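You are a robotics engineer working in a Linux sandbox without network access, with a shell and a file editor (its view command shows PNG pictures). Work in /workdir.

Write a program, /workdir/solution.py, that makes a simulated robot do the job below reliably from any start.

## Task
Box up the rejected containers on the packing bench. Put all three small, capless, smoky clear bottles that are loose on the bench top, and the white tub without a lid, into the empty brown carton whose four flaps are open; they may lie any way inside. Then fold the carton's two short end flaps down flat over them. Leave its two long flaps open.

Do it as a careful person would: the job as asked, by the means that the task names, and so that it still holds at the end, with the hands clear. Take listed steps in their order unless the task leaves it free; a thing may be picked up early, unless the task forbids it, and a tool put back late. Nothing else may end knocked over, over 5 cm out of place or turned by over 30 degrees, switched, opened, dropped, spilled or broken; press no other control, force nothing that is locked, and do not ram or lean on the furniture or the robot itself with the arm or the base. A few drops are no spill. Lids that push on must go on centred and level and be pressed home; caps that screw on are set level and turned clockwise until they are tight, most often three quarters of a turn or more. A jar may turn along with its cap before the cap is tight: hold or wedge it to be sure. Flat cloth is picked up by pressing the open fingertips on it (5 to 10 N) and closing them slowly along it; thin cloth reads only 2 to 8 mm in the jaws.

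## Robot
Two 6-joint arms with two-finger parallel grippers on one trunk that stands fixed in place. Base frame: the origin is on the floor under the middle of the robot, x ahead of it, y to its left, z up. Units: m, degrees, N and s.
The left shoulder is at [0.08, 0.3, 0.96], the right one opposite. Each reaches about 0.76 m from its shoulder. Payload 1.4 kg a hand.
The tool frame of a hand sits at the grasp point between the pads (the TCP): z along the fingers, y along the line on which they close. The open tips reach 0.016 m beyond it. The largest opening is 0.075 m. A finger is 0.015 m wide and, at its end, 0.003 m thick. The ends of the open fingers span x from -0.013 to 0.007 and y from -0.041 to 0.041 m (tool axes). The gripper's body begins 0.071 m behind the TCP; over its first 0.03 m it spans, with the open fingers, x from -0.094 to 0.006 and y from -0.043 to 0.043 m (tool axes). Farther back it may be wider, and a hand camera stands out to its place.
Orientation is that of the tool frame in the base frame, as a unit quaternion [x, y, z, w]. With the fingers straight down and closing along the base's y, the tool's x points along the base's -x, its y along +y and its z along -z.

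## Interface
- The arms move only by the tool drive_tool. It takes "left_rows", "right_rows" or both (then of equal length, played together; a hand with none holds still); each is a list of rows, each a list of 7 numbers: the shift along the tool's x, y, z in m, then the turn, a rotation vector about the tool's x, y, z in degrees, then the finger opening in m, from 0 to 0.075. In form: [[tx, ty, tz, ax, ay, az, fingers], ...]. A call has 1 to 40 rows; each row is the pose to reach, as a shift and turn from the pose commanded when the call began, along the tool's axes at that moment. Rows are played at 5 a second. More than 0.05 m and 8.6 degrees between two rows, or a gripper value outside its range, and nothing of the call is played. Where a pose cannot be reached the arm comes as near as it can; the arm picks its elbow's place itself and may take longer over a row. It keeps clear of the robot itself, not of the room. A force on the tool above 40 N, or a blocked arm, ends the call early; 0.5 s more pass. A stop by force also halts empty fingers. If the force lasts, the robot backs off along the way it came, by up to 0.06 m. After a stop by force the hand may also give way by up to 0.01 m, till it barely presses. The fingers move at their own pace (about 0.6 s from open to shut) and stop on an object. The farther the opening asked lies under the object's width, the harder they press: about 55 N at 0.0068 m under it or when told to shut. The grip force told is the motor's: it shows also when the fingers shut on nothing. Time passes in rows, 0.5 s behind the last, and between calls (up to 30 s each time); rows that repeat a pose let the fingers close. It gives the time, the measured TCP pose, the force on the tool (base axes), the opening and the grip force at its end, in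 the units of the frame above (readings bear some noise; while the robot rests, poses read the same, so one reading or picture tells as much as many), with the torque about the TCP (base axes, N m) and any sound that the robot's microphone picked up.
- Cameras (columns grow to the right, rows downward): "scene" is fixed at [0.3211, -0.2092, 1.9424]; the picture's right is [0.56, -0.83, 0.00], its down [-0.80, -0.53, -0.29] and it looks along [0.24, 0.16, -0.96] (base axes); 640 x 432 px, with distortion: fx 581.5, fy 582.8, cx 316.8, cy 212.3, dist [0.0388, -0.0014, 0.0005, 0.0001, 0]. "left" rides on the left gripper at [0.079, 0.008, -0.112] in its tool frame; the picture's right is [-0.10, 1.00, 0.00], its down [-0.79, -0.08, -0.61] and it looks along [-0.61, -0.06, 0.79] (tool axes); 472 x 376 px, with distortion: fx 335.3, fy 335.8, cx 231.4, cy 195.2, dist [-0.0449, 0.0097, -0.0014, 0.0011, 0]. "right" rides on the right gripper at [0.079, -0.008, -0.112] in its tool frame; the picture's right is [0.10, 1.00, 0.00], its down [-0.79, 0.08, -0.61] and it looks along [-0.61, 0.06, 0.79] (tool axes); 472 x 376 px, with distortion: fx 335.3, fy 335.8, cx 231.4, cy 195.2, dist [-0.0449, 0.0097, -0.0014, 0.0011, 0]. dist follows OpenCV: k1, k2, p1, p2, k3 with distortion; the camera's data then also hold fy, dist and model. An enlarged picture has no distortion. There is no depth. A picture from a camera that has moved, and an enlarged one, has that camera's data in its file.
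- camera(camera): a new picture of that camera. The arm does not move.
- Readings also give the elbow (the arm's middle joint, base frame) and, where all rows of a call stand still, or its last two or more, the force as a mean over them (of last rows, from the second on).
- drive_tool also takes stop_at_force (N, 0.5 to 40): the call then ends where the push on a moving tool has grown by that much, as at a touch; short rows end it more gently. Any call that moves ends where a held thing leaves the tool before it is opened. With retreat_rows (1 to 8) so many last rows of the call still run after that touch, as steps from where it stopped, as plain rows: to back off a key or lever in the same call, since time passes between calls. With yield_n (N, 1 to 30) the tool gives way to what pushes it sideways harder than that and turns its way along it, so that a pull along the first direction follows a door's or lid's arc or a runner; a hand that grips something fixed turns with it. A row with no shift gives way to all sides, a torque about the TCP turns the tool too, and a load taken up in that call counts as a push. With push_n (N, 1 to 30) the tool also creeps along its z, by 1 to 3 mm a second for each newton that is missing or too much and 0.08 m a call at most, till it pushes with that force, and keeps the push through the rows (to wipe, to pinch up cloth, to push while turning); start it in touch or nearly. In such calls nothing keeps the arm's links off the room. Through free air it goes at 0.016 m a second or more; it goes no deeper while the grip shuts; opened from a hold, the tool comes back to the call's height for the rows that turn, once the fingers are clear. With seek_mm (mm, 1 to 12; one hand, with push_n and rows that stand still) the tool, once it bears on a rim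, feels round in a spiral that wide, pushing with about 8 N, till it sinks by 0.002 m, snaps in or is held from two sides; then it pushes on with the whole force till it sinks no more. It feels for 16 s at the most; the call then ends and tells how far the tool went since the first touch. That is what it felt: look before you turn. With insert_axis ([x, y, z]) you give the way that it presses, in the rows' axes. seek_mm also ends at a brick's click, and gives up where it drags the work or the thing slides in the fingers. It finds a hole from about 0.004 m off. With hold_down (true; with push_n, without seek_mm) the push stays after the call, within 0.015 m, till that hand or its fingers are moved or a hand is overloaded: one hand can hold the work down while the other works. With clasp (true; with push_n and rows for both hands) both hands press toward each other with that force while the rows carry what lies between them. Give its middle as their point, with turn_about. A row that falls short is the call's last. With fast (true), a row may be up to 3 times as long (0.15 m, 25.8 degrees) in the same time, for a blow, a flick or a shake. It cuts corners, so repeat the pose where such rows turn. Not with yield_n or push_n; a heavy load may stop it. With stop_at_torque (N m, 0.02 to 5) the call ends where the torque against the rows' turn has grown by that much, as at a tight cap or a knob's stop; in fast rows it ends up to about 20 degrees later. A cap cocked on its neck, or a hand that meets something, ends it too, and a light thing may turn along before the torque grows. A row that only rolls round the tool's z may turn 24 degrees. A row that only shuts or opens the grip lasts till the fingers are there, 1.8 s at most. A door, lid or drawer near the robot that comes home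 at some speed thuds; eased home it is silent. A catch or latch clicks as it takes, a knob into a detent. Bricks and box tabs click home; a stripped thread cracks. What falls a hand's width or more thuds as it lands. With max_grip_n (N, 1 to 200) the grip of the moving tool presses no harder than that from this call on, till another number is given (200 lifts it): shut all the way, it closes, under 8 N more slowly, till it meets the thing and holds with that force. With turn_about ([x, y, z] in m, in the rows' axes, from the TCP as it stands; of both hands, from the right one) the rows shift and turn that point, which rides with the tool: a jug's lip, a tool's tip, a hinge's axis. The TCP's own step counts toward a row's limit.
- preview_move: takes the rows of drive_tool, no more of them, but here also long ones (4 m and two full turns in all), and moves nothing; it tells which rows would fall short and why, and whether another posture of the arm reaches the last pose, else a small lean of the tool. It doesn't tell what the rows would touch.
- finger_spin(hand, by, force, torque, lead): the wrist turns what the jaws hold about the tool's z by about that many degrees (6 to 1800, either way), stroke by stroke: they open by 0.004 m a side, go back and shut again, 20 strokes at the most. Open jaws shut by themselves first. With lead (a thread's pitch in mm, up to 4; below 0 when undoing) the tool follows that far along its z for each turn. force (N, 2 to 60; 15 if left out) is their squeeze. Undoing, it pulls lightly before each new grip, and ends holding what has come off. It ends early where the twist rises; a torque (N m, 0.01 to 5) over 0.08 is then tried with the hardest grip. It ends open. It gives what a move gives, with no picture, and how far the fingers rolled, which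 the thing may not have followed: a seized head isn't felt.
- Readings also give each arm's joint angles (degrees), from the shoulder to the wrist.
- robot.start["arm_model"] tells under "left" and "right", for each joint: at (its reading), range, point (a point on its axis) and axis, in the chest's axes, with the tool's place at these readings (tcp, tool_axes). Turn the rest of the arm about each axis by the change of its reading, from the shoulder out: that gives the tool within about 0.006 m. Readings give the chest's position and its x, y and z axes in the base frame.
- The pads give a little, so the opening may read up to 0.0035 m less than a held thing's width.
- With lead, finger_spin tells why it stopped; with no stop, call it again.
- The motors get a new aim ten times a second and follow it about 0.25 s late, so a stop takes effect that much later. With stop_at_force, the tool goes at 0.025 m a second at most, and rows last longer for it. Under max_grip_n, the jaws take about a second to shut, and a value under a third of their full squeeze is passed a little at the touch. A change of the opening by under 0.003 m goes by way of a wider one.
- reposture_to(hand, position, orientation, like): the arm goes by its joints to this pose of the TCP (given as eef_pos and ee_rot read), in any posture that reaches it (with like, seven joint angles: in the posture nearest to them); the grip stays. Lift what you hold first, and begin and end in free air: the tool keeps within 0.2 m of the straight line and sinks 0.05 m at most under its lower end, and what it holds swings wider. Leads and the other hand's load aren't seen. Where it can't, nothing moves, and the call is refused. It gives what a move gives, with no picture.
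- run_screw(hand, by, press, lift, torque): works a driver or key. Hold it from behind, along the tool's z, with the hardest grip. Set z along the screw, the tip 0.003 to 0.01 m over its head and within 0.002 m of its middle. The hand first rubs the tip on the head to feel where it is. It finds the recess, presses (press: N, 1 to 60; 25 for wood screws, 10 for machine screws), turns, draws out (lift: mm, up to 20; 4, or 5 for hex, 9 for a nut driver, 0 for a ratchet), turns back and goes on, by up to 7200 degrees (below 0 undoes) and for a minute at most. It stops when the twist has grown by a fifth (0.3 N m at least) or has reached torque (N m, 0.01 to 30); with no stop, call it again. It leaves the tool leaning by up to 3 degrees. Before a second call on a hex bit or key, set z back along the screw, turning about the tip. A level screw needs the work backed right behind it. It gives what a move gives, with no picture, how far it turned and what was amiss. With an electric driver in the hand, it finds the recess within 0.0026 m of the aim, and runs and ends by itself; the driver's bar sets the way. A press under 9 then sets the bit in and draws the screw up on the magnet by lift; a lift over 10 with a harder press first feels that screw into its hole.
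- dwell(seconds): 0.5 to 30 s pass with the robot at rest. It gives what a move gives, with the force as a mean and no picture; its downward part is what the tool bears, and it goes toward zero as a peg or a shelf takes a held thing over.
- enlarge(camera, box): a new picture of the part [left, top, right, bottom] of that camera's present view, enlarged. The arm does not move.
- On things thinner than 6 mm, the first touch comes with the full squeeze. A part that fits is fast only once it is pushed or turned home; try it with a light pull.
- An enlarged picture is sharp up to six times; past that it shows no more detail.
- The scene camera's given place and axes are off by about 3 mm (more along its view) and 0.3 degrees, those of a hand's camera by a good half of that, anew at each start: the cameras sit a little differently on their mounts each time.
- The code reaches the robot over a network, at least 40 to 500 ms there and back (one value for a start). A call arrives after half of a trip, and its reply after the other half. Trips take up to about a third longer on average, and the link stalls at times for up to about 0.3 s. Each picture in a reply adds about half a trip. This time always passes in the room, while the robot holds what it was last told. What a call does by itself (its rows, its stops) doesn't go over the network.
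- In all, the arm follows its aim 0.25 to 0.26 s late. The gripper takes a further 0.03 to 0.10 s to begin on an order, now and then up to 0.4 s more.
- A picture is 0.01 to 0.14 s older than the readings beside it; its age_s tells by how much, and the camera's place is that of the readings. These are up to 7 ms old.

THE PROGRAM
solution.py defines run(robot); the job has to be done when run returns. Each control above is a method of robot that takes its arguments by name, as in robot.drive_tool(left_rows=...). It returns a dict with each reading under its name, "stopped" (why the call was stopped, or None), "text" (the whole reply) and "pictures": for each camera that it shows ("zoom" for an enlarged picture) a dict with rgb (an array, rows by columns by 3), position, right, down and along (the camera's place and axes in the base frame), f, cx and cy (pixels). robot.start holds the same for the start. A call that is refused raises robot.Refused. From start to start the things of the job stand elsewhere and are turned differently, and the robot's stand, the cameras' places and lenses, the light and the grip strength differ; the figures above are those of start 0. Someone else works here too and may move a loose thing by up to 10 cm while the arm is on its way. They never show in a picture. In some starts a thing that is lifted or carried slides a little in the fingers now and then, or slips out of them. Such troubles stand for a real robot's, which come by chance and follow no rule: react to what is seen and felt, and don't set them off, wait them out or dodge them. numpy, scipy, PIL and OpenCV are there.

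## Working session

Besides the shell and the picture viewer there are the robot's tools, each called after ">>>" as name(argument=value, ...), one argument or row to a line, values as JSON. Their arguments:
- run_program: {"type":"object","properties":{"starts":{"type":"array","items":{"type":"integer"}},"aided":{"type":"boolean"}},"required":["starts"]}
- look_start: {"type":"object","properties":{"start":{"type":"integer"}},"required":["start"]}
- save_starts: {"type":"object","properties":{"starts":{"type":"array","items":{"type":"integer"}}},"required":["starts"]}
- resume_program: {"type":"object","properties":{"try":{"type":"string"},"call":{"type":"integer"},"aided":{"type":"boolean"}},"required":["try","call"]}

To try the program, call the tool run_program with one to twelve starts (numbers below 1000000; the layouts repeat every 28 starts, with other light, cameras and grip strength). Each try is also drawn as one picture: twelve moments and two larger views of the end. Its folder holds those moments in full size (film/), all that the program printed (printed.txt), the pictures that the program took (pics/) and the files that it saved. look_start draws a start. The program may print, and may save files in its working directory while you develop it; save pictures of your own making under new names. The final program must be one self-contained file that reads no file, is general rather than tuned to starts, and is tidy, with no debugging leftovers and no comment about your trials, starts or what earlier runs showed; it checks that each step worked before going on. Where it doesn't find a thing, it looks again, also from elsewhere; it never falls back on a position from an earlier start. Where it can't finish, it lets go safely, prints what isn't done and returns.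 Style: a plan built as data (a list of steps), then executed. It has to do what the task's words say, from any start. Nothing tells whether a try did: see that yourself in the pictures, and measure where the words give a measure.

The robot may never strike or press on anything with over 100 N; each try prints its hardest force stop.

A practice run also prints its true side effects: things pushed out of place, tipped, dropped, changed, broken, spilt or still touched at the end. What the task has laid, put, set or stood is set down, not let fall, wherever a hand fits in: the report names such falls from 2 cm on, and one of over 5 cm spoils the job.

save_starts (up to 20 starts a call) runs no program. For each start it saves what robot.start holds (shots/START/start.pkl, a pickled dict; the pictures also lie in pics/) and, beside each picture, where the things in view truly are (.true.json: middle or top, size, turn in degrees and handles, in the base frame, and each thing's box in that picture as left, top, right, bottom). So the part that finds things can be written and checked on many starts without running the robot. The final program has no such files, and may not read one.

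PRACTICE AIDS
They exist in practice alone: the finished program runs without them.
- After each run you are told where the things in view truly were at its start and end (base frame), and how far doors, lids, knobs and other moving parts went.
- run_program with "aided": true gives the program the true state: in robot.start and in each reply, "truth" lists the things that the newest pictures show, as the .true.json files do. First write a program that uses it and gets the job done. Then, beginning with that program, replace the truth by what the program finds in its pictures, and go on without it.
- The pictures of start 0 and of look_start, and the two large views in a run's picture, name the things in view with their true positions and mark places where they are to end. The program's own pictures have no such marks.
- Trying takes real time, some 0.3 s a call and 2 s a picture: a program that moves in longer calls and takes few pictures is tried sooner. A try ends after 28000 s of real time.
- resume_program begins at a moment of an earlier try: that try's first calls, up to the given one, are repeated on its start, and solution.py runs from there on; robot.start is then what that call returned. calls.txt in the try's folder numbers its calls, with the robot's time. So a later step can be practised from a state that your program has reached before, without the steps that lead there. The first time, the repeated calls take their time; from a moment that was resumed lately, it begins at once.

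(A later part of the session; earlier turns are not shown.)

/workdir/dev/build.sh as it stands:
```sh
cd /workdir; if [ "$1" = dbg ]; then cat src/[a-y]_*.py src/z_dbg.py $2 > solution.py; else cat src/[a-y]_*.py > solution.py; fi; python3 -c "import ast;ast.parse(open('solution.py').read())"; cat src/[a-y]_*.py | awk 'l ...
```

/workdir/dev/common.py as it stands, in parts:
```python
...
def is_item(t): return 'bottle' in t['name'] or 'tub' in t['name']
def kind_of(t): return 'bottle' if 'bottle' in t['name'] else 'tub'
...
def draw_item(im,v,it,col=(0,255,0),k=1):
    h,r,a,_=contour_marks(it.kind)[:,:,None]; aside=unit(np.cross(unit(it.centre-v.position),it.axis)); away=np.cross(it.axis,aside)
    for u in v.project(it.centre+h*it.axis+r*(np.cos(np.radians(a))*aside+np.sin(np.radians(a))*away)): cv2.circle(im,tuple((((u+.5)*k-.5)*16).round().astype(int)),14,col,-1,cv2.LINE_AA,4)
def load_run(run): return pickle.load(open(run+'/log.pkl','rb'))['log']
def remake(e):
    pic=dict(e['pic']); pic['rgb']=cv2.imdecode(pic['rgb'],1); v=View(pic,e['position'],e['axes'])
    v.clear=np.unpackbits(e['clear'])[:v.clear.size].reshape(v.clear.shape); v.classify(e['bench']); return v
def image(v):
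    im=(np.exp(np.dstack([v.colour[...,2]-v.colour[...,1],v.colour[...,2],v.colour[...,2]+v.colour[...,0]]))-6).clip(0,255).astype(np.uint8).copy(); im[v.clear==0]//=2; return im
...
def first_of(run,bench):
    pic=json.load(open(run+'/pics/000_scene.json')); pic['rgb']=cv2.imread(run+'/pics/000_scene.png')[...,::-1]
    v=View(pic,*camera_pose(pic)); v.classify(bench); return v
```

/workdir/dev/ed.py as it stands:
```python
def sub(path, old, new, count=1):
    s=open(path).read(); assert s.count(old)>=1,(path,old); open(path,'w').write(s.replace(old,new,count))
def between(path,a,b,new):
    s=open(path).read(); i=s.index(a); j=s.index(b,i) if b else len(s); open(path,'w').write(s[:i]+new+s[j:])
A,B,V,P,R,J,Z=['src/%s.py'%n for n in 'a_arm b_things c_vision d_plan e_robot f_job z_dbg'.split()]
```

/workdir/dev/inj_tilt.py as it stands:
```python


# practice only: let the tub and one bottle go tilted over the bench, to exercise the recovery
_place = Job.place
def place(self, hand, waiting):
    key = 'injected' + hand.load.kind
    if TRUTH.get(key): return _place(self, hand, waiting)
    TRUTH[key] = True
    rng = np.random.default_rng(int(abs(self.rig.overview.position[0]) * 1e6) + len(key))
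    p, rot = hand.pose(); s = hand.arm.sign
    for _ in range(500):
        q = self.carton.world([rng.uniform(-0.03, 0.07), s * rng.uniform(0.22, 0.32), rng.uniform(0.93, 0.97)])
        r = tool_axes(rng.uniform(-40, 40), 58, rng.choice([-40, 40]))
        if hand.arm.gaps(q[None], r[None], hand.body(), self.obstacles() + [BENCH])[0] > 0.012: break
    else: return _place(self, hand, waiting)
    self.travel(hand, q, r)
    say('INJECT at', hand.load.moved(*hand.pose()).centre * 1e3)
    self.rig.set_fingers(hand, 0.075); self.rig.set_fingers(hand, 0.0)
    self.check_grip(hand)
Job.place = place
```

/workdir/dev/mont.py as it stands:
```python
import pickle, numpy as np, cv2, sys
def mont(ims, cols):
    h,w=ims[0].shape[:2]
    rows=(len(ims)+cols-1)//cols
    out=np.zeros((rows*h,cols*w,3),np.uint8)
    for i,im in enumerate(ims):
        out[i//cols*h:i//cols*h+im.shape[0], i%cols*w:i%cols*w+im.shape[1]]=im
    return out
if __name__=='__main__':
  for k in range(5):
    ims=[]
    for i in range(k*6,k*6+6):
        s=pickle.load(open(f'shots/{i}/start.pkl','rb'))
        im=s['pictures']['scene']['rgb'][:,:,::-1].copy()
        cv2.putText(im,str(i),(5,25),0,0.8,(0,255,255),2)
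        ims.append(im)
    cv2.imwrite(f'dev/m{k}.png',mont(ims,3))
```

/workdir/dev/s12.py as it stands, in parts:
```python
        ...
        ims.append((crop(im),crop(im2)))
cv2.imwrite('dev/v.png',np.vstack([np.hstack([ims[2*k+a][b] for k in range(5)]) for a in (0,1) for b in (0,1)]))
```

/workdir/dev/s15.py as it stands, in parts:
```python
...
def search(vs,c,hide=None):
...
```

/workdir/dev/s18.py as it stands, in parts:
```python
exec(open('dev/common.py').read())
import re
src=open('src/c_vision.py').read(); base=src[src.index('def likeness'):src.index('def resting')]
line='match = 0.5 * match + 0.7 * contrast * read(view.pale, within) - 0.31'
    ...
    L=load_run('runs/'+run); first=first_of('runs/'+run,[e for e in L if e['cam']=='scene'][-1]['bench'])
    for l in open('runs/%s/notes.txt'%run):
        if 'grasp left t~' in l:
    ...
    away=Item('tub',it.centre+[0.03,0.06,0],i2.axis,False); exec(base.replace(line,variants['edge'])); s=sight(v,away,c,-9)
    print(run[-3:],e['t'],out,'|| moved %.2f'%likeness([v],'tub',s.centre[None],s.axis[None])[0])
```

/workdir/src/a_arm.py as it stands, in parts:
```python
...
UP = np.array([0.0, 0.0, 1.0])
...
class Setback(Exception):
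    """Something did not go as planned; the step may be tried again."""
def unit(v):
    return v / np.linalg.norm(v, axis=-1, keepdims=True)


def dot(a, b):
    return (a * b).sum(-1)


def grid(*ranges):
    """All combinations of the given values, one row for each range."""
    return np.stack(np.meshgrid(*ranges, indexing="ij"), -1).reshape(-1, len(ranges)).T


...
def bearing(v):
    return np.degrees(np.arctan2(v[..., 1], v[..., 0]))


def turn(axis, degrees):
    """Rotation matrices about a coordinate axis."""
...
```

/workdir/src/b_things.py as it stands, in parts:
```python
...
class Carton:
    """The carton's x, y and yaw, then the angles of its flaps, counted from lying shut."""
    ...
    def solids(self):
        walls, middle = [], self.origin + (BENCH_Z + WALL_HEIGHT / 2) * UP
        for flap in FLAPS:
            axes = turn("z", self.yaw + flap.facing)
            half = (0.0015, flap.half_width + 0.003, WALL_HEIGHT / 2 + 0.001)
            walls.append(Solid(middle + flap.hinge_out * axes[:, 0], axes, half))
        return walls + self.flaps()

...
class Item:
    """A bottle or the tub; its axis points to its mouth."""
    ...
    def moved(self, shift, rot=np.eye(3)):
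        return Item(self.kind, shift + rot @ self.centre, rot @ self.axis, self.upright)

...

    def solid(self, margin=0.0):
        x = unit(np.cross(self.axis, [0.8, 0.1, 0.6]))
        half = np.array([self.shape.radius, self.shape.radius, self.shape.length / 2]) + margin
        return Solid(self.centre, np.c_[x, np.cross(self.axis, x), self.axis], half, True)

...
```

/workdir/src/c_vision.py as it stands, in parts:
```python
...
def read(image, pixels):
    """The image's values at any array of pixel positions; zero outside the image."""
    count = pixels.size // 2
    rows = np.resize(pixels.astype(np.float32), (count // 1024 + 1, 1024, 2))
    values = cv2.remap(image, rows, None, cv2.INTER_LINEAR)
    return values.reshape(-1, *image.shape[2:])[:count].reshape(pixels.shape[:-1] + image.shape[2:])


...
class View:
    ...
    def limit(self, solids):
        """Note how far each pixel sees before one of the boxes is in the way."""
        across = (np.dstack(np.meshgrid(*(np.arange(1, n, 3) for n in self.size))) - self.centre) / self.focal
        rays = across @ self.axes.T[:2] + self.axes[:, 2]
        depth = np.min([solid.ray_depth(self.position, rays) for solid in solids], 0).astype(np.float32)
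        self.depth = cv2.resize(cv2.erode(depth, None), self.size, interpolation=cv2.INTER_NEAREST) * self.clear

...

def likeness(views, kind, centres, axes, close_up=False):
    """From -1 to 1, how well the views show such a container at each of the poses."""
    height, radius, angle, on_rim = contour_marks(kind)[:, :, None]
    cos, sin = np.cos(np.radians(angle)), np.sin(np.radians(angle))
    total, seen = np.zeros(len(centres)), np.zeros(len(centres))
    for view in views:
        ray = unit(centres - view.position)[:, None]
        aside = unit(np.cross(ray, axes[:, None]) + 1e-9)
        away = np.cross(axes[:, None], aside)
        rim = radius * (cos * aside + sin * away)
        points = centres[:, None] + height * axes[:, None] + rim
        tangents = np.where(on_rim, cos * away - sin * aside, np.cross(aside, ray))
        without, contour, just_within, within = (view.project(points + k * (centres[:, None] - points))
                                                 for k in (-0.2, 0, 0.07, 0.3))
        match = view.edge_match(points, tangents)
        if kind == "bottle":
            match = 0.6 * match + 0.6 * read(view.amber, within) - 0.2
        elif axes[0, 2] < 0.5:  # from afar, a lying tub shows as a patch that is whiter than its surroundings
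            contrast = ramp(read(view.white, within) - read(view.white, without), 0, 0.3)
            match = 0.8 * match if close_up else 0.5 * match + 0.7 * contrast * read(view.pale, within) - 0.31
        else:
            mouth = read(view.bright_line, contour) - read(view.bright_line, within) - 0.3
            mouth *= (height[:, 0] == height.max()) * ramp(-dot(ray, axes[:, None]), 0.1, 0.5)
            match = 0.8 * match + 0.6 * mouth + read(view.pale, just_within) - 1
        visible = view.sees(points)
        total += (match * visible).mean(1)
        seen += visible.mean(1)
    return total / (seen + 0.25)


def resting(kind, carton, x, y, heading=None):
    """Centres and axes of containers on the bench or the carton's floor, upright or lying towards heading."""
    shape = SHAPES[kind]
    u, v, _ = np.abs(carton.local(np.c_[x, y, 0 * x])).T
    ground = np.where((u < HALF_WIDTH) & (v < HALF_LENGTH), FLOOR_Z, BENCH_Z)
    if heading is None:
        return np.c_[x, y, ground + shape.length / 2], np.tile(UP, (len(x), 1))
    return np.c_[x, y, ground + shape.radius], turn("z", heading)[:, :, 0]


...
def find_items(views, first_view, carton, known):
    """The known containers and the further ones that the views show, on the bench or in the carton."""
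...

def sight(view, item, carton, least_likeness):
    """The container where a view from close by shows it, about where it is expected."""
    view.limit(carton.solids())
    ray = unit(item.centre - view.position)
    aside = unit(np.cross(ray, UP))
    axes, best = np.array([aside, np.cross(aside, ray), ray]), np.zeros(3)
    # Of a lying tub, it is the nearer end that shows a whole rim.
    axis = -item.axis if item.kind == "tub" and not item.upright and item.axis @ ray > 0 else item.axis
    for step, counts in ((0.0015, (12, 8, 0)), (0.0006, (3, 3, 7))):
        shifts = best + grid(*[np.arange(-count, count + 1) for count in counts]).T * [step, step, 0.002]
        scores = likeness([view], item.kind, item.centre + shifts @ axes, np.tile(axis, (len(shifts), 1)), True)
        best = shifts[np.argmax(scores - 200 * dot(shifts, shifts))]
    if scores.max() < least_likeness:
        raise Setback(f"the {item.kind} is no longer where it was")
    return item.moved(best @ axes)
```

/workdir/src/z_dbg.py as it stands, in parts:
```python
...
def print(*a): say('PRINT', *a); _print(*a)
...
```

View /workdir/runs/026_start126/film.png

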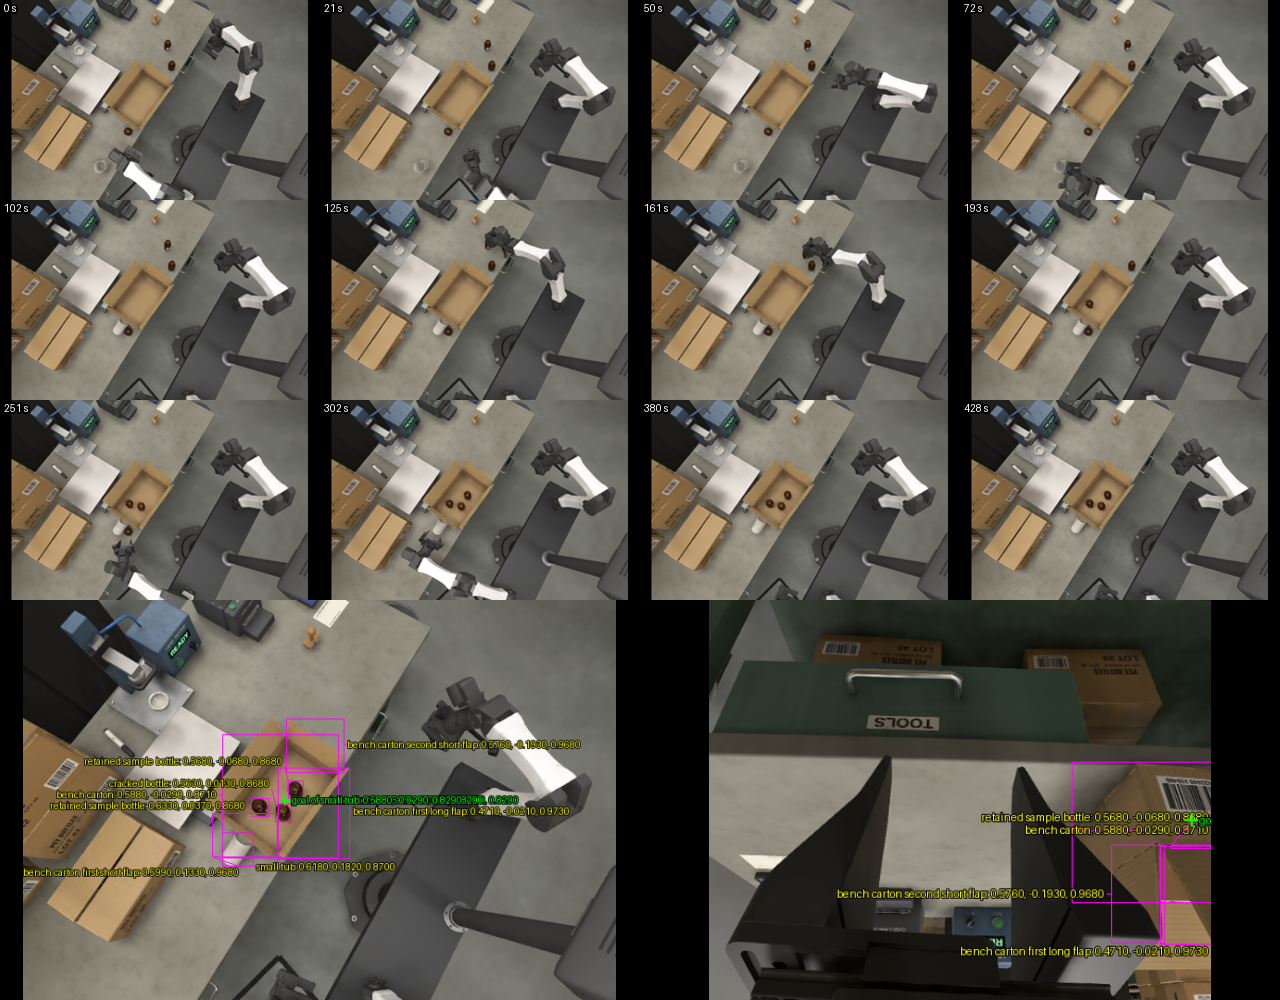

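```bash
cd /workdir && cat > dev/s19.py <<'E'
exec(open('dev/common.py').read())
import re
cases=[]
if os.path.exists('dev/s19.pkl'): raw=pickle.load(open('dev/s19.pkl','rb'))
else:
  raw=[]
  for run in sorted(glob.glob('runs/02[1-6]_start*')):
    if not os.path.exists(run+'/log.pkl'): continue
    L=load_run(run); first=first_of(run,[e for e in L if e['cam']=='scene'][-1]['bench'])
    for l in open('%s/notes.txt'%run):
        m=re.search(r'grasp (left|right) ([tb])~\[(-?\d+), (-?\d+)\]',l)
        if m:
            t=float(l.split()[0]); hs=[]; kind={'t':'tub','b':'bottle'}[m[2]]
            for e in L:
                if t<e['t']<t+14:
                    if e['cam']=='scene': break
                    hs.append(e)
            k=max(i for i,e in enumerate(L) if e['cam']=='scene' and e['t']<=t+0.01); sc=L[k-2:k+1]; c=Carton(sc[-1]['carton'])
            if any(e['cam']!='scene' for e in sc): continue
            its=[i for i in find_items([remake(e) for e in sc],first,c,[]) if i.kind==kind and not i.upright and np.hypot(i.centre[0]-int(m[3])/1e3,i.centre[1]-int(m[4])/1e3)<0.01]
            if its: raw+=[(run,e,(its[0].kind,its[0].centre,its[0].axis),c.state) for e in hs]
  pickle.dump(raw,open('dev/s19.pkl','wb'))
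cases=[(run,e,Item(*it,False),Carton(c)) for run,e,it,c in raw]
def sight2(view,item,carton,fit_axis=True):
    view.limit(carton.solids())
    ray = unit(item.centre - view.position)
    aside = unit(np.cross(ray, UP))
    axes = np.array([aside, np.cross(aside, ray), ray])
    axis = -item.axis if item.kind == "tub" and item.axis @ ray > 0 else item.axis
    poses=[(item.centre,axis)]
    if fit_axis:
        poses=[]
        for e in (-40,-20,0,20,40):
            c,s=np.cos(np.radians(e)),np.sin(np.radians(e))
            for h in (-12,0,12):
                poses.append((item.centre+UP*(item.shape.radius*(c-1)+item.shape.length/2*abs(s)), turn('z',h)@(c*axis+s*UP)))
    res=[]
    for centre,ax in poses:
        best=np.zeros(3)
        for step, counts in ((0.0015, (12, 8, 0)), (0.0006, (3, 3, 7))):
            shifts = best + grid(*[np.arange(-count, count + 1) for count in counts]).T * [step, step, 0.002]
            A=np.tile(ax,(len(shifts),1)); 
            scores = likeness2([view], item.kind, centre + shifts @ axes, A, True)
            best = shifts[np.argmax(scores - 200 * dot(shifts, shifts))]
        res.append(((scores - 200 * dot(shifts, shifts)).max(),scores.max(),Item(item.kind,centre+best@axes,ax,False)))
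    return max(res,key=lambda r:r[0])[1:]
src=open('src/c_vision.py').read(); exec(src[src.index('def likeness'):src.index('def resting')].replace('def likeness','def likeness2').replace('axes[0, 2] < 0.5','True'))
ims=[]
for run,e,it,c in cases:
    v=remake(e); tr=[t for t in e['truth'] or [] if is_item(t) and kind_of(t)==it.kind]
    t=min(tr,key=lambda t:np.linalg.norm(it.centre-t['centre'])) if tr else None
    out=''
    for f in (False,True):
        s,i2=sight2(v,it,c,f); out+=' | %.2f err %s tilt %.0f'%(s,t and ((i2.centre-t['centre'])*1e3).round(),np.degrees(np.arccos(abs(i2.axis[2]))))
    s3,_=sight2(v,Item(it.kind,it.centre+[0.03,0.06,0],it.axis,False),c,True)
    print(run[5:],e['t'],it.kind[0],t and round(t['tilt']),out,'|| moved %.2f'%s3)
    if it.kind=='tub':
        im=image(v); draw_item(im,v,i2); im=im[::-1,::-1].copy(); cv2.putText(im,'%s %.0f'%(run[5:],e['t']),(5,20),0,0.6,(0,255,255),1); ims.append(im)
cv2.imwrite('dev/v.png',mont(ims[-16:],4))
E
OMP_NUM_THREADS=1 python3 dev/s19.py
```

```text
Traceback (most recent call last):
  File "/workdir/dev/s19.py", line 9, in <module>
    L=load_run(run); first=first_of(run,[e for e in L if e['cam']=='scene'][-1]['bench'])
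                                        ~~~~~~~~~~~~~~~~~~~~~~~~~~~~~~~~~~~^^^^
IndexError: list index out of range
```

```bash
cd /workdir && sed -i "s|    L=load_run(run); first=|    L=load_run(run)\n    if not L: continue\n    first=|" dev/s19.py && OMP_NUM_THREADS=1 python3 dev/s19.py
```

```text
Traceback (most recent call last):
  File "/workdir/dev/s19.py", line 11, in <module>
    first=first_of(run,[e for e in L if e['cam']=='scene'][-1]['bench'])
  File "<string>", line 27, in first_of
FileNotFoundError: [Errno 2] No such file or directory: 'runs/023_start116/pics/000_scene.json'
```

```bash
cd /workdir && sed -i "s|    if not L: continue|    if not L or not os.path.exists(run+'/pics/000_scene.json'): continue|" dev/s19.py && OMP_NUM_THREADS=1 python3 dev/s19.py
```

```text
024_start113 283.7 b 90  | 0.58 err [-2. -4.  2.] tilt 90 | 0.58 err [-2. -4.  2.] tilt 90 || moved 0.25
024_start113 286.2 b 90  | 0.59 err [-2. -4.  4.] tilt 90 | 0.59 err [-2. -4.  4.] tilt 90 || moved 0.27
024_start125 275.1 b 90  | 0.37 err [ 31. -43. -13.] tilt 90 | 0.37 err [ 31. -42. -10.] tilt 90 || moved -0.08
024_start125 489.9 b 90  | 0.56 err [-2.  5.  4.] tilt 90 | 0.56 err [-2.  5.  4.] tilt 90 || moved -0.07
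024_start125 492.4 b 90  | 0.52 err [-6. 10.  6.] tilt 90 | 0.52 err [-6. 10.  6.] tilt 90 || moved -0.10
024_start126 602.0 b 90  | 0.54 err [-2.  2.  4.] tilt 90 | 0.54 err [-2.  2.  4.] tilt 90 || moved 0.23
024_start126 605.7 b 90  | 0.46 err [ 4.  1. -0.] tilt 90 | 0.46 err [ 4.  1. -0.] tilt 90 || moved 0.20
025_start113 242.7 t 89  | 0.43 err [ 0. -3.  4.] tilt 90 | 0.43 err [ 0. -3.  4.] tilt 90 || moved 0.23
025_start113 257.5 t 89  | 0.46 err [ 1. -1.  2.] tilt 90 | 0.46 err [ 1. -1.  2.] tilt 90 || moved 0.19
025_start113 317.2 t 89  | 0.45 err [ 2. -4.  2.] tilt 90 | 0.45 err [ 2. -4.  2.] tilt 90 || moved 0.23
025_start113 320.1 t 89  | 0.41 err [ 1. -4.  4.] tilt 90 | 0.41 err [ 1. -4.  4.] tilt 90 || moved 0.29
025_start113 363.4 b 43  | 0.46 err [  7.  -4. -22.] tilt 90 | 0.49 err [-0. -5.  8.] tilt 50 || moved 0.14
025_start113 366.3 b 43  | 0.40 err [  3.   2. -22.] tilt 90 | 0.45 err [-0. -4. -1.] tilt 50 || moved 0.22
025_start113 382.6 b 43  | 0.42 err [  0.   2. -27.] tilt 90 | 0.49 err [  4.   1. -29.] tilt 90 || moved 0.02
025_start113 385.7 b 43  | 0.43 err [  3.   1. -27.] tilt 90 | 0.49 err [  0.  -1. -10.] tilt 50 || moved 0.04
025_start121 292.6 t 89  | 0.50 err [-0. -6.  1.] tilt 90 | 0.50 err [-0. -6.  1.] tilt 90 || moved 0.25
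025_start121 459.3 t 89  | 0.51 err [ 0. -7.  1.] tilt 90 | 0.51 err [ 0. -7.  1.] tilt 90 || moved 0.16
025_start121 462.4 t 89  | 0.48 err [-1. -6.  3.] tilt 90 | 0.48 err [-1. -6.  3.] tilt 90 || moved 0.12
025_start121 529.0 t 89  | 0.48 err [-2. -6.  2.] tilt 90 | 0.48 err [-2. -6.  2.] tilt 90 || moved 0.16
025_start121 532.2 t 89  | 0.39 err [-2. -5.  2.] tilt 90 | 0.39 err [-2. -5.  2.] tilt 90 || moved 0.20
025_start121 598.6 t 89  | 0.46 err [-0. -6.  0.] tilt 90 | 0.46 err [-0. -6.  0.] tilt 90 || moved 0.19
025_start121 734.5 t 89  | 0.49 err [-0. -7.  2.] tilt 90 | 0.49 err [-0. -7.  2.] tilt 90 || moved 0.09
025_start121 737.8 t 89  | 0.49 err [ 1. -7.  3.] tilt 90 | 0.49 err [ 1. -7.  3.] tilt 90 || moved 0.12
025_start126 322.8 t 45  | 0.16 err [  1.  13. -20.] tilt 90 | 0.35 err [ 2.  2. -4.] tilt 50 || moved 0.19
025_start126 342.0 t 45  | 0.20 err [  9.   4. -24.] tilt 90 | 0.38 err [ 0. -0.  3.] tilt 50 || moved 0.25
025_start126 345.6 t 45  | 0.12 err [  1.   6. -21.] tilt 90 | 0.35 err [ 1. -0.  3.] tilt 50 || moved 0.23
026_start113 236.2 t 89  | 0.32 err [ 4. -2.  3.] tilt 90 | 0.32 err [ 4. -2.  3.] tilt 90 || moved 0.24
026_start113 253.4 t 89  | 0.30 err [-0. -3.  6.] tilt 90 | 0.30 err [-0. -3.  6.] tilt 90 || moved 0.25
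026_start113 256.2 t 89  | 0.33 err [ 7. -0.  1.] tilt 90 | 0.33 err [ 7. -0.  1.] tilt 90 || moved 0.23
026_start113 300.4 b 90  | 0.51 err [-2. -1.  4.] tilt 90 | 0.51 err [-2. -1.  4.] tilt 90 || moved 0.35
026_start113 303.0 b 90  | 0.51 err [-3. -1.  5.] tilt 90 | 0.51 err [-3. -1.  5.] tilt 90 || moved 0.33
026_start126 302.4 t 53  | 0.22 err [  8.   4. -14.] tilt 90 | 0.51 err [-0. -3.  3.] tilt 50 || moved 0.20
026_start126 320.0 t 53  | 0.20 err [  3.  -6. -23.] tilt 90 | 0.51 err [-0. -1.  3.] tilt 50 || moved 0.20
026_start126 370.6 t 53  | 0.20 err [  4.   2. -21.] tilt 90 | 0.53 err [-1. -3.  3.] tilt 50 || moved 0.24
026_start126 389.9 t 53  | 0.15 err [ -3.   9. -21.] tilt 90 | 0.51 err [ 0. -1.  3.] tilt 50 || moved 0.20
```

```bash
cd /workdir && python3 - <<'E'
exec(open('dev/ed.py').read())
sub(V,'elif axes[0, 2] < 0.5:  # from afar, a lying','elif axes[0, 2] < 0.9:  # from afar, a lying')
between(V,'def sight(',None,'''def refine_item(view, item):
    """The container shifted to where a view from close by shows it best, and its likeness there."""
    ray = unit(item.centre - view.position)
    aside = unit(np.cross(ray, UP))
    axes, best = np.array([aside, np.cross(aside, ray), ray]), np.zeros(3)
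    # Of a lying tub, it is the nearer end that shows a whole rim.
    axis = -item.axis if item.kind == "tub" and not item.upright and item.axis @ ray > 0 else item.axis
    for step, counts in ((0.0015, (12, 8, 0)), (0.0006, (3, 3, 7))):
        shifts = best + grid(*[np.arange(-count, count + 1) for count in counts]).T * [step, step, 0.002]
        scores = likeness([view], item.kind, item.centre + shifts @ axes, np.tile(axis, (len(shifts), 1)), True)
        best = shifts[np.argmax(scores - 200 * dot(shifts, shifts))]
    return item.moved(best @ axes), scores.max()


def sight(view, item, carton, least_likeness):
    """The container as a view from close by shows it, about where it is expected; a fallen one may be propped up."""
    view.limit(carton.solids())
    poses = [item] if item.upright else [item.propped(slope) for slope in (0, -20, 20, -40, 40)]
    found, score = max((refine_item(view, pose) for pose in poses), key=lambda result: result[1])
    if score < least_likeness:
        raise Setback(f"the {item.kind} is no longer where it was")
    return found
''')
sub(B,'''    def solid(self, margin=0.0):''','''    def propped(self, slope):
        """The same fallen thing on the same ground, with its axis rising at that slope."""
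        axis = turn("z", bearing(self.axis)) @ turn("y", -slope)[:, 0]
        old, new = (self.shape.radius * np.hypot(x, y) + self.shape.length / 2 * abs(z) for x, y, z in (self.axis, axis))
        return Item(self.kind, self.centre + (new - old) * UP, axis, False)

    def solid(self, margin=0.0):''')
E
sh dev/build.sh dbg dev/inj_tilt.py
cat > dev/s20.py <<'E'
exec(open('dev/common.py').read())
for run,e,it,c in pickle.load(open('dev/s19.pkl','rb')):
    it=Item(*it,False); c=Carton(c); v=remake(e); tr=[t for t in e['truth'] or [] if is_item(t) and kind_of(t)==it.kind]
    t=min(tr,key=lambda t:np.linalg.norm(it.centre-t['centre']))
    s=sight(v,it,c,-9); print(run[5:],e['t'],it.kind,round(t['tilt']),((s.centre-t['centre'])*1e3).round(),np.degrees(np.arccos(abs(s.axis[2]))).round())
E
OMP_NUM_THREADS=1 python3 dev/s20.py
```

```text
267: 121
1258
024_start113 283.7 bottle 90 [-2. -4.  2.] 90.0
024_start113 286.2 bottle 90 [-2. -4.  4.] 90.0
024_start125 275.1 bottle 90 [ 31. -43. -13.] 90.0
024_start125 489.9 bottle 90 [-2.  5.  4.] 90.0
024_start125 492.4 bottle 90 [-6. 10.  6.] 90.0
024_start126 602.0 bottle 90 [-2.  2.  4.] 90.0
024_start126 605.7 bottle 90 [ 4.  1. -0.] 90.0
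025_start113 242.7 tub 89 [ 0. -3.  4.] 90.0
025_start113 257.5 tub 89 [ 1. -1.  2.] 90.0
025_start113 317.2 tub 89 [ 2. -4.  2.] 90.0
025_start113 320.1 tub 89 [ 1. -4.  4.] 90.0
025_start113 363.4 bottle 43 [  1.  -7. -10.] 50.0
025_start113 366.3 bottle 43 [-5. -5.  7.] 50.0
025_start113 382.6 bottle 43 [  0.  -2. -10.] 50.0
025_start113 385.7 bottle 43 [  2.  -1. -12.] 50.0
025_start121 292.6 tub 89 [-0. -6.  1.] 90.0
025_start121 459.3 tub 89 [ 0. -7.  1.] 90.0
025_start121 462.4 tub 89 [-1. -6.  3.] 90.0
025_start121 529.0 tub 89 [-2. -6.  2.] 90.0
025_start121 532.2 tub 89 [-2. -5.  2.] 90.0
025_start121 598.6 tub 89 [-0. -6.  0.] 90.0
025_start121 734.5 tub 89 [-0. -7.  2.] 90.0
025_start121 737.8 tub 89 [ 1. -7.  3.] 90.0
025_start126 322.8 tub 45 [  9.   2. -14.] 70.0
025_start126 342.0 tub 45 [  5.   3. -10.] 70.0
025_start126 345.6 tub 45 [ 1. 12.  8.] 50.0
026_start113 236.2 tub 89 [ 4. -2.  3.] 90.0
026_start113 253.4 tub 89 [-0. -3.  6.] 90.0
026_start113 256.2 tub 89 [ 7. -0.  1.] 90.0
026_start113 300.4 bottle 90 [-2. -1.  4.] 90.0
026_start113 303.0 bottle 90 [-3. -1.  5.] 90.0
026_start126 302.4 tub 53 [ 5. -1.  6.] 50.0
026_start126 320.0 tub 53 [1. 3. 1.] 70.0
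026_start126 370.6 tub 53 [  6.   2. -15.] 70.0
026_start126 389.9 tub 53 [ 8. -7.  3.] 50.0
```

```bash
cd /workdir && python3 - <<'E'
exec(open('dev/ed.py').read())
between(B,'    def propped(','    def solid(self, margin','''    def propped(self, slope, swing):
        """The same fallen thing on the same ground, with its axis rising at that slope and swung round."""
        axes = np.array([self.axis, turn("z", bearing(self.axis) + swing) @ turn("y", -slope)[:, 0]])
        heights = self.shape.radius * np.hypot(*axes.T[:2]) + self.shape.length / 2 * np.abs(axes[:, 2])
        return Item(self.kind, self.centre + np.diff(heights) * UP, axes[1], False)

''')
sub(V,'[item.propped(slope) for slope in (0, -20, 20, -40, 40)]','[item.propped(*way) for way in grid(range(-40, 41, 20), (-12, 0, 12)).T]')
E
sh dev/build.sh dbg dev/inj_tilt.py; time OMP_NUM_THREADS=1 python3 dev/s20.py
```

```text
1258
024_start113 283.7 bottle 90 [-2. -4.  2.] 90.0
024_start113 286.2 bottle 90 [-2. -4.  4.] 90.0
024_start125 275.1 bottle 90 [ 31. -42. -10.] 90.0
024_start125 489.9 bottle 90 [-2.  5.  4.] 90.0
024_start125 492.4 bottle 90 [-6. 10.  6.] 90.0
024_start126 602.0 bottle 90 [-2.  2.  4.] 90.0
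024_start126 605.7 bottle 90 [ 4.  1. -0.] 90.0
025_start113 242.7 tub 89 [ 0. -3.  4.] 90.0
025_start113 257.5 tub 89 [ 1. -1.  2.] 90.0
025_start113 317.2 tub 89 [ 2. -4.  2.] 90.0
025_start113 320.1 tub 89 [ 1. -4.  4.] 90.0
025_start113 363.4 bottle 43 [ -0. -10.   8.] 50.0
025_start113 366.3 bottle 43 [-0. -4. -1.] 50.0
025_start113 382.6 bottle 43 [  4.   1. -29.] 90.0
025_start113 385.7 bottle 43 [ -0.   0. -10.] 50.0
025_start121 292.6 tub 89 [-0. -6.  1.] 90.0
025_start121 459.3 tub 89 [ 0. -7.  1.] 90.0
025_start121 462.4 tub 89 [-1. -6.  3.] 90.0
025_start121 529.0 tub 89 [-2. -6.  2.] 90.0
025_start121 532.2 tub 89 [-2. -5.  2.] 90.0
025_start121 598.6 tub 89 [ -3. -14.   1.] 90.0
025_start121 734.5 tub 89 [-0. -7.  2.] 90.0
025_start121 737.8 tub 89 [ 1. -7.  3.] 90.0
025_start126 322.8 tub 45 [ 2.  1. -4.] 50.0
025_start126 342.0 tub 45 [ 2. -2. -4.] 50.0
025_start126 345.6 tub 45 [1. 4. 5.] 50.0
026_start113 236.2 tub 89 [ 4. -2.  3.] 90.0
026_start113 253.4 tub 89 [ 2. -9.  1.] 90.0
026_start113 256.2 tub 89 [ 7. -0.  1.] 90.0
026_start113 300.4 bottle 90 [-2. -1.  4.] 90.0
026_start113 303.0 bottle 90 [-3. -1.  5.] 90.0
026_start126 302.4 tub 53 [-0. -1.  4.] 50.0
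026_start126 320.0 tub 53 [-0. -1.  3.] 50.0
026_start126 370.6 tub 53 [-1. -3.  3.] 50.0
026_start126 389.9 tub 53 [ 0. -1.  3.] 50.0
real	0m9.261s
user	0m9.230s
sys	0m0.064s
```

```bash
cd /workdir && python3 - <<'E'
exec(open('dev/ed.py').read())
sub(V,'''        best = shifts[np.argmax(scores - 200 * dot(shifts, shifts))]
''','''        scores -= 200 * dot(shifts, shifts)
        best = shifts[np.argmax(scores)]
''')
E
sh dev/build.sh dbg dev/inj_tilt.py; OMP_NUM_THREADS=1 python3 dev/s20.py | awk '{printf "%s; ", $0} END {print ""}' | cut -c1-2500
```

```text
1259
024_start113 283.7 bottle 90 [-2. -4.  2.] 90.0; 024_start113 286.2 bottle 90 [-2. -4.  4.] 90.0; 024_start125 275.1 bottle 90 [ 31. -42. -10.] 90.0; 024_start125 489.9 bottle 90 [-2.  5.  4.] 90.0; 024_start125 492.4 bottle 90 [-6. 10.  6.] 90.0; 024_start126 602.0 bottle 90 [-2.  2.  4.] 90.0; 024_start126 605.7 bottle 90 [ 4.  1. -0.] 90.0; 025_start113 242.7 tub 89 [ 0. -3.  4.] 90.0; 025_start113 257.5 tub 89 [ 1. -1.  2.] 90.0; 025_start113 317.2 tub 89 [ 2. -4.  2.] 90.0; 025_start113 320.1 tub 89 [ 1. -4.  4.] 90.0; 025_start113 363.4 bottle 43 [ -0. -10.   8.] 50.0; 025_start113 366.3 bottle 43 [-0. -4. -1.] 50.0; 025_start113 382.6 bottle 43 [  4.   1. -29.] 90.0; 025_start113 385.7 bottle 43 [ -0.   0. -10.] 50.0; 025_start121 292.6 tub 89 [-0. -6.  1.] 90.0; 025_start121 459.3 tub 89 [ 0. -7.  1.] 90.0; 025_start121 462.4 tub 89 [-1. -6.  3.] 90.0; 025_start121 529.0 tub 89 [-2. -6.  2.] 90.0; 025_start121 532.2 tub 89 [-2. -5.  2.] 90.0; 025_start121 598.6 tub 89 [-0. -6.  0.] 90.0; 025_start121 734.5 tub 89 [-0. -7.  2.] 90.0; 025_start121 737.8 tub 89 [ 1. -7.  3.] 90.0; 025_start126 322.8 tub 45 [ 2.  1. -4.] 50.0; 025_start126 342.0 tub 45 [ 2. -2. -4.] 50.0; 025_start126 345.6 tub 45 [1.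 4. 5.] 50.0; 026_start113 236.2 tub 89 [ 4. -2.  3.] 90.0; 026_start113 253.4 tub 89 [-0. -3.  6.] 90.0; 026_start113 256.2 tub 89 [ 7. -0.  1.] 90.0; 026_start113 300.4 bottle 90 [-2. -1.  4.] 90.0; 026_start113 303.0 bottle 90 [-3. -1.  5.] 90.0; 026_start126 302.4 tub 53 [-0. -1.  4.] 50.0; 026_start126 320.0 tub 53 [-0. -1.  3.] 50.0; 026_start126 370.6 tub 53 [-1. -3.  3.] 50.0; 026_start126 389.9 tub 53 [ 0. -1.  3.] 50.0; 
```

>>> run_program(
  starts=[126],
  aided=true,
)

```text
start 126: the program ran to its end; ended at 400 s after 147 calls; force stops 0; side effects: none; picture: runs/027_start126/film.png
truly, at the start (base frame, m): retained sample bottle middle [0.64, -0.433, 0.862], turned -100.0 degrees; bench carton middle [0.587, -0.025, 0.871], turned 86.0 degrees; retained sample bottle middle [0.547, 0.187, 0.862], turned 114.0 degrees; cracked bottle middle [0.541, -0.321, 0.862], turned 46.0 degrees; small tub middle [0.564, 0.428, 0.869], turned -163.0 degrees; bench carton first short flap middle [0.597, 0.136, 0.968], turned to 100.0 degrees (shut 0.0, open 115.0); bench carton second short flap middle [0.576, -0.189, 0.968], turned to 103.0 degrees (shut 0.0, open 115.0); bench carton first long flap middle [0.47, -0.017, 0.973], turned to 106.0 degrees (shut 0.0, open 115.0); tool drawer middle [0.624, -0.45, 0.695], slid to 0.0 (shut 0.0, open 0.36); packed carton first long flap middle [0.817, 0.418, 0.928], turned to 3.7 degrees (shut 0.0, open 115.0)
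truly, at the end (base frame, m): retained sample bottle middle [0.565, 0.008, 0.868], turned 10.0 degrees; bench carton middle [0.587, -0.025, 0.871], turned 86.0 degrees; retained sample bottle middle [0.557, -0.075, 0.868], turned 91.0 degrees; cracked bottle middle [0.625, 0.053, 0.868], turned 105.0 degrees; small tub middle [0.637, -0.021, 0.855], turned -154.0 degrees; bench carton first short flap middle [0.594, 0.079, 0.92], turned to -0.0 degrees (shut 0.0, open 115.0); bench carton second short flap middle [0.58, -0.129, 0.92], turned to -0.0 degrees (shut 0.0, open 115.0); bench carton first long flap middle [0.47, -0.018, 0.973], turned to 106.2 degrees (shut 0.0, open 115.0)
truly, parts that move: bench carton first short flap turns from 0 (shut) to 115 (open) degrees: 100 at the start, -0 to 100 on the way, -0 at the end; bench carton second short flap turns from 0 (shut) to 115 (open) degrees: 103 at the start, -0 to 103 on the way, -0 at the end; bench carton first long flap turns from 0 (shut) to 115 (open) degrees: 106 at the start, 106 to 106.2 on the way, 106.2 at the end; tool drawer slides from 0 (shut) to 360 (open) mm: 0 at the start, 0 to 0 on the way, 0 at the end; packed carton first long flap turns from 0 (shut) to 115 (open) degrees: 3.7 at the start, 3.7 to 3.7 on the way, 3.7 at the end; bench carton second long flap turns from 0 (shut) to 115 (open) degrees: 109 at the start, 109 to 109.2 on the way, 109.2 at the end; packed carton second short flap turns from 0 (shut) to 115 (open) degrees: -0 at the start, -0 to -0 on the way, -0 at the end; packed carton second long flap turns from 0 (shut) to 115 (open) degrees: 6.7 at the start, 6.7 to 6.7 on the way, 6.7 at the end
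pack container 1 of 4: the tub is not in the left hand
pack container 1 of 4: the bottle is not in the right hand
The containers are in the carton and its short flaps are down.
```

```bash
cd /workdir && sh dev/build.sh && python3 - <<'E'
import ast,re,collections
s=open('solution.py').read(); t=ast.parse(s)
words=collections.Counter(re.findall(r'[A-Za-z_]\w*',s))
defs=set()
for n in ast.walk(t):
    if isinstance(n,(ast.FunctionDef,ast.ClassDef)): defs.add(n.name)
    if isinstance(n,ast.Name) and isinstance(n.ctx,ast.Store): defs.add(n.id)
    if isinstance(n,ast.Attribute) and isinstance(n.ctx,ast.Store): defs.add(n.attr)
    if isinstance(n,ast.arg): defs.add(n.arg)
print([d for d in defs if words[d]<2])
for f in ast.walk(t):
    if isinstance(f,ast.FunctionDef):
        st={n.id for n in ast.walk(f) if isinstance(n,ast.Name) and isinstance(n.ctx,ast.Store)}|{a.arg for a in f.args.args}
        ld={n.id for n in ast.walk(f) if isinstance(n,ast.Name) and isinstance(n.ctx,ast.Load)}
        if st-ld-{'_','self'}: print(f.name,st-ld)
print(re.findall(r'.*(?:truth|open\(|pickle).*',s))
E
```

```text
1259
[]
[]
```

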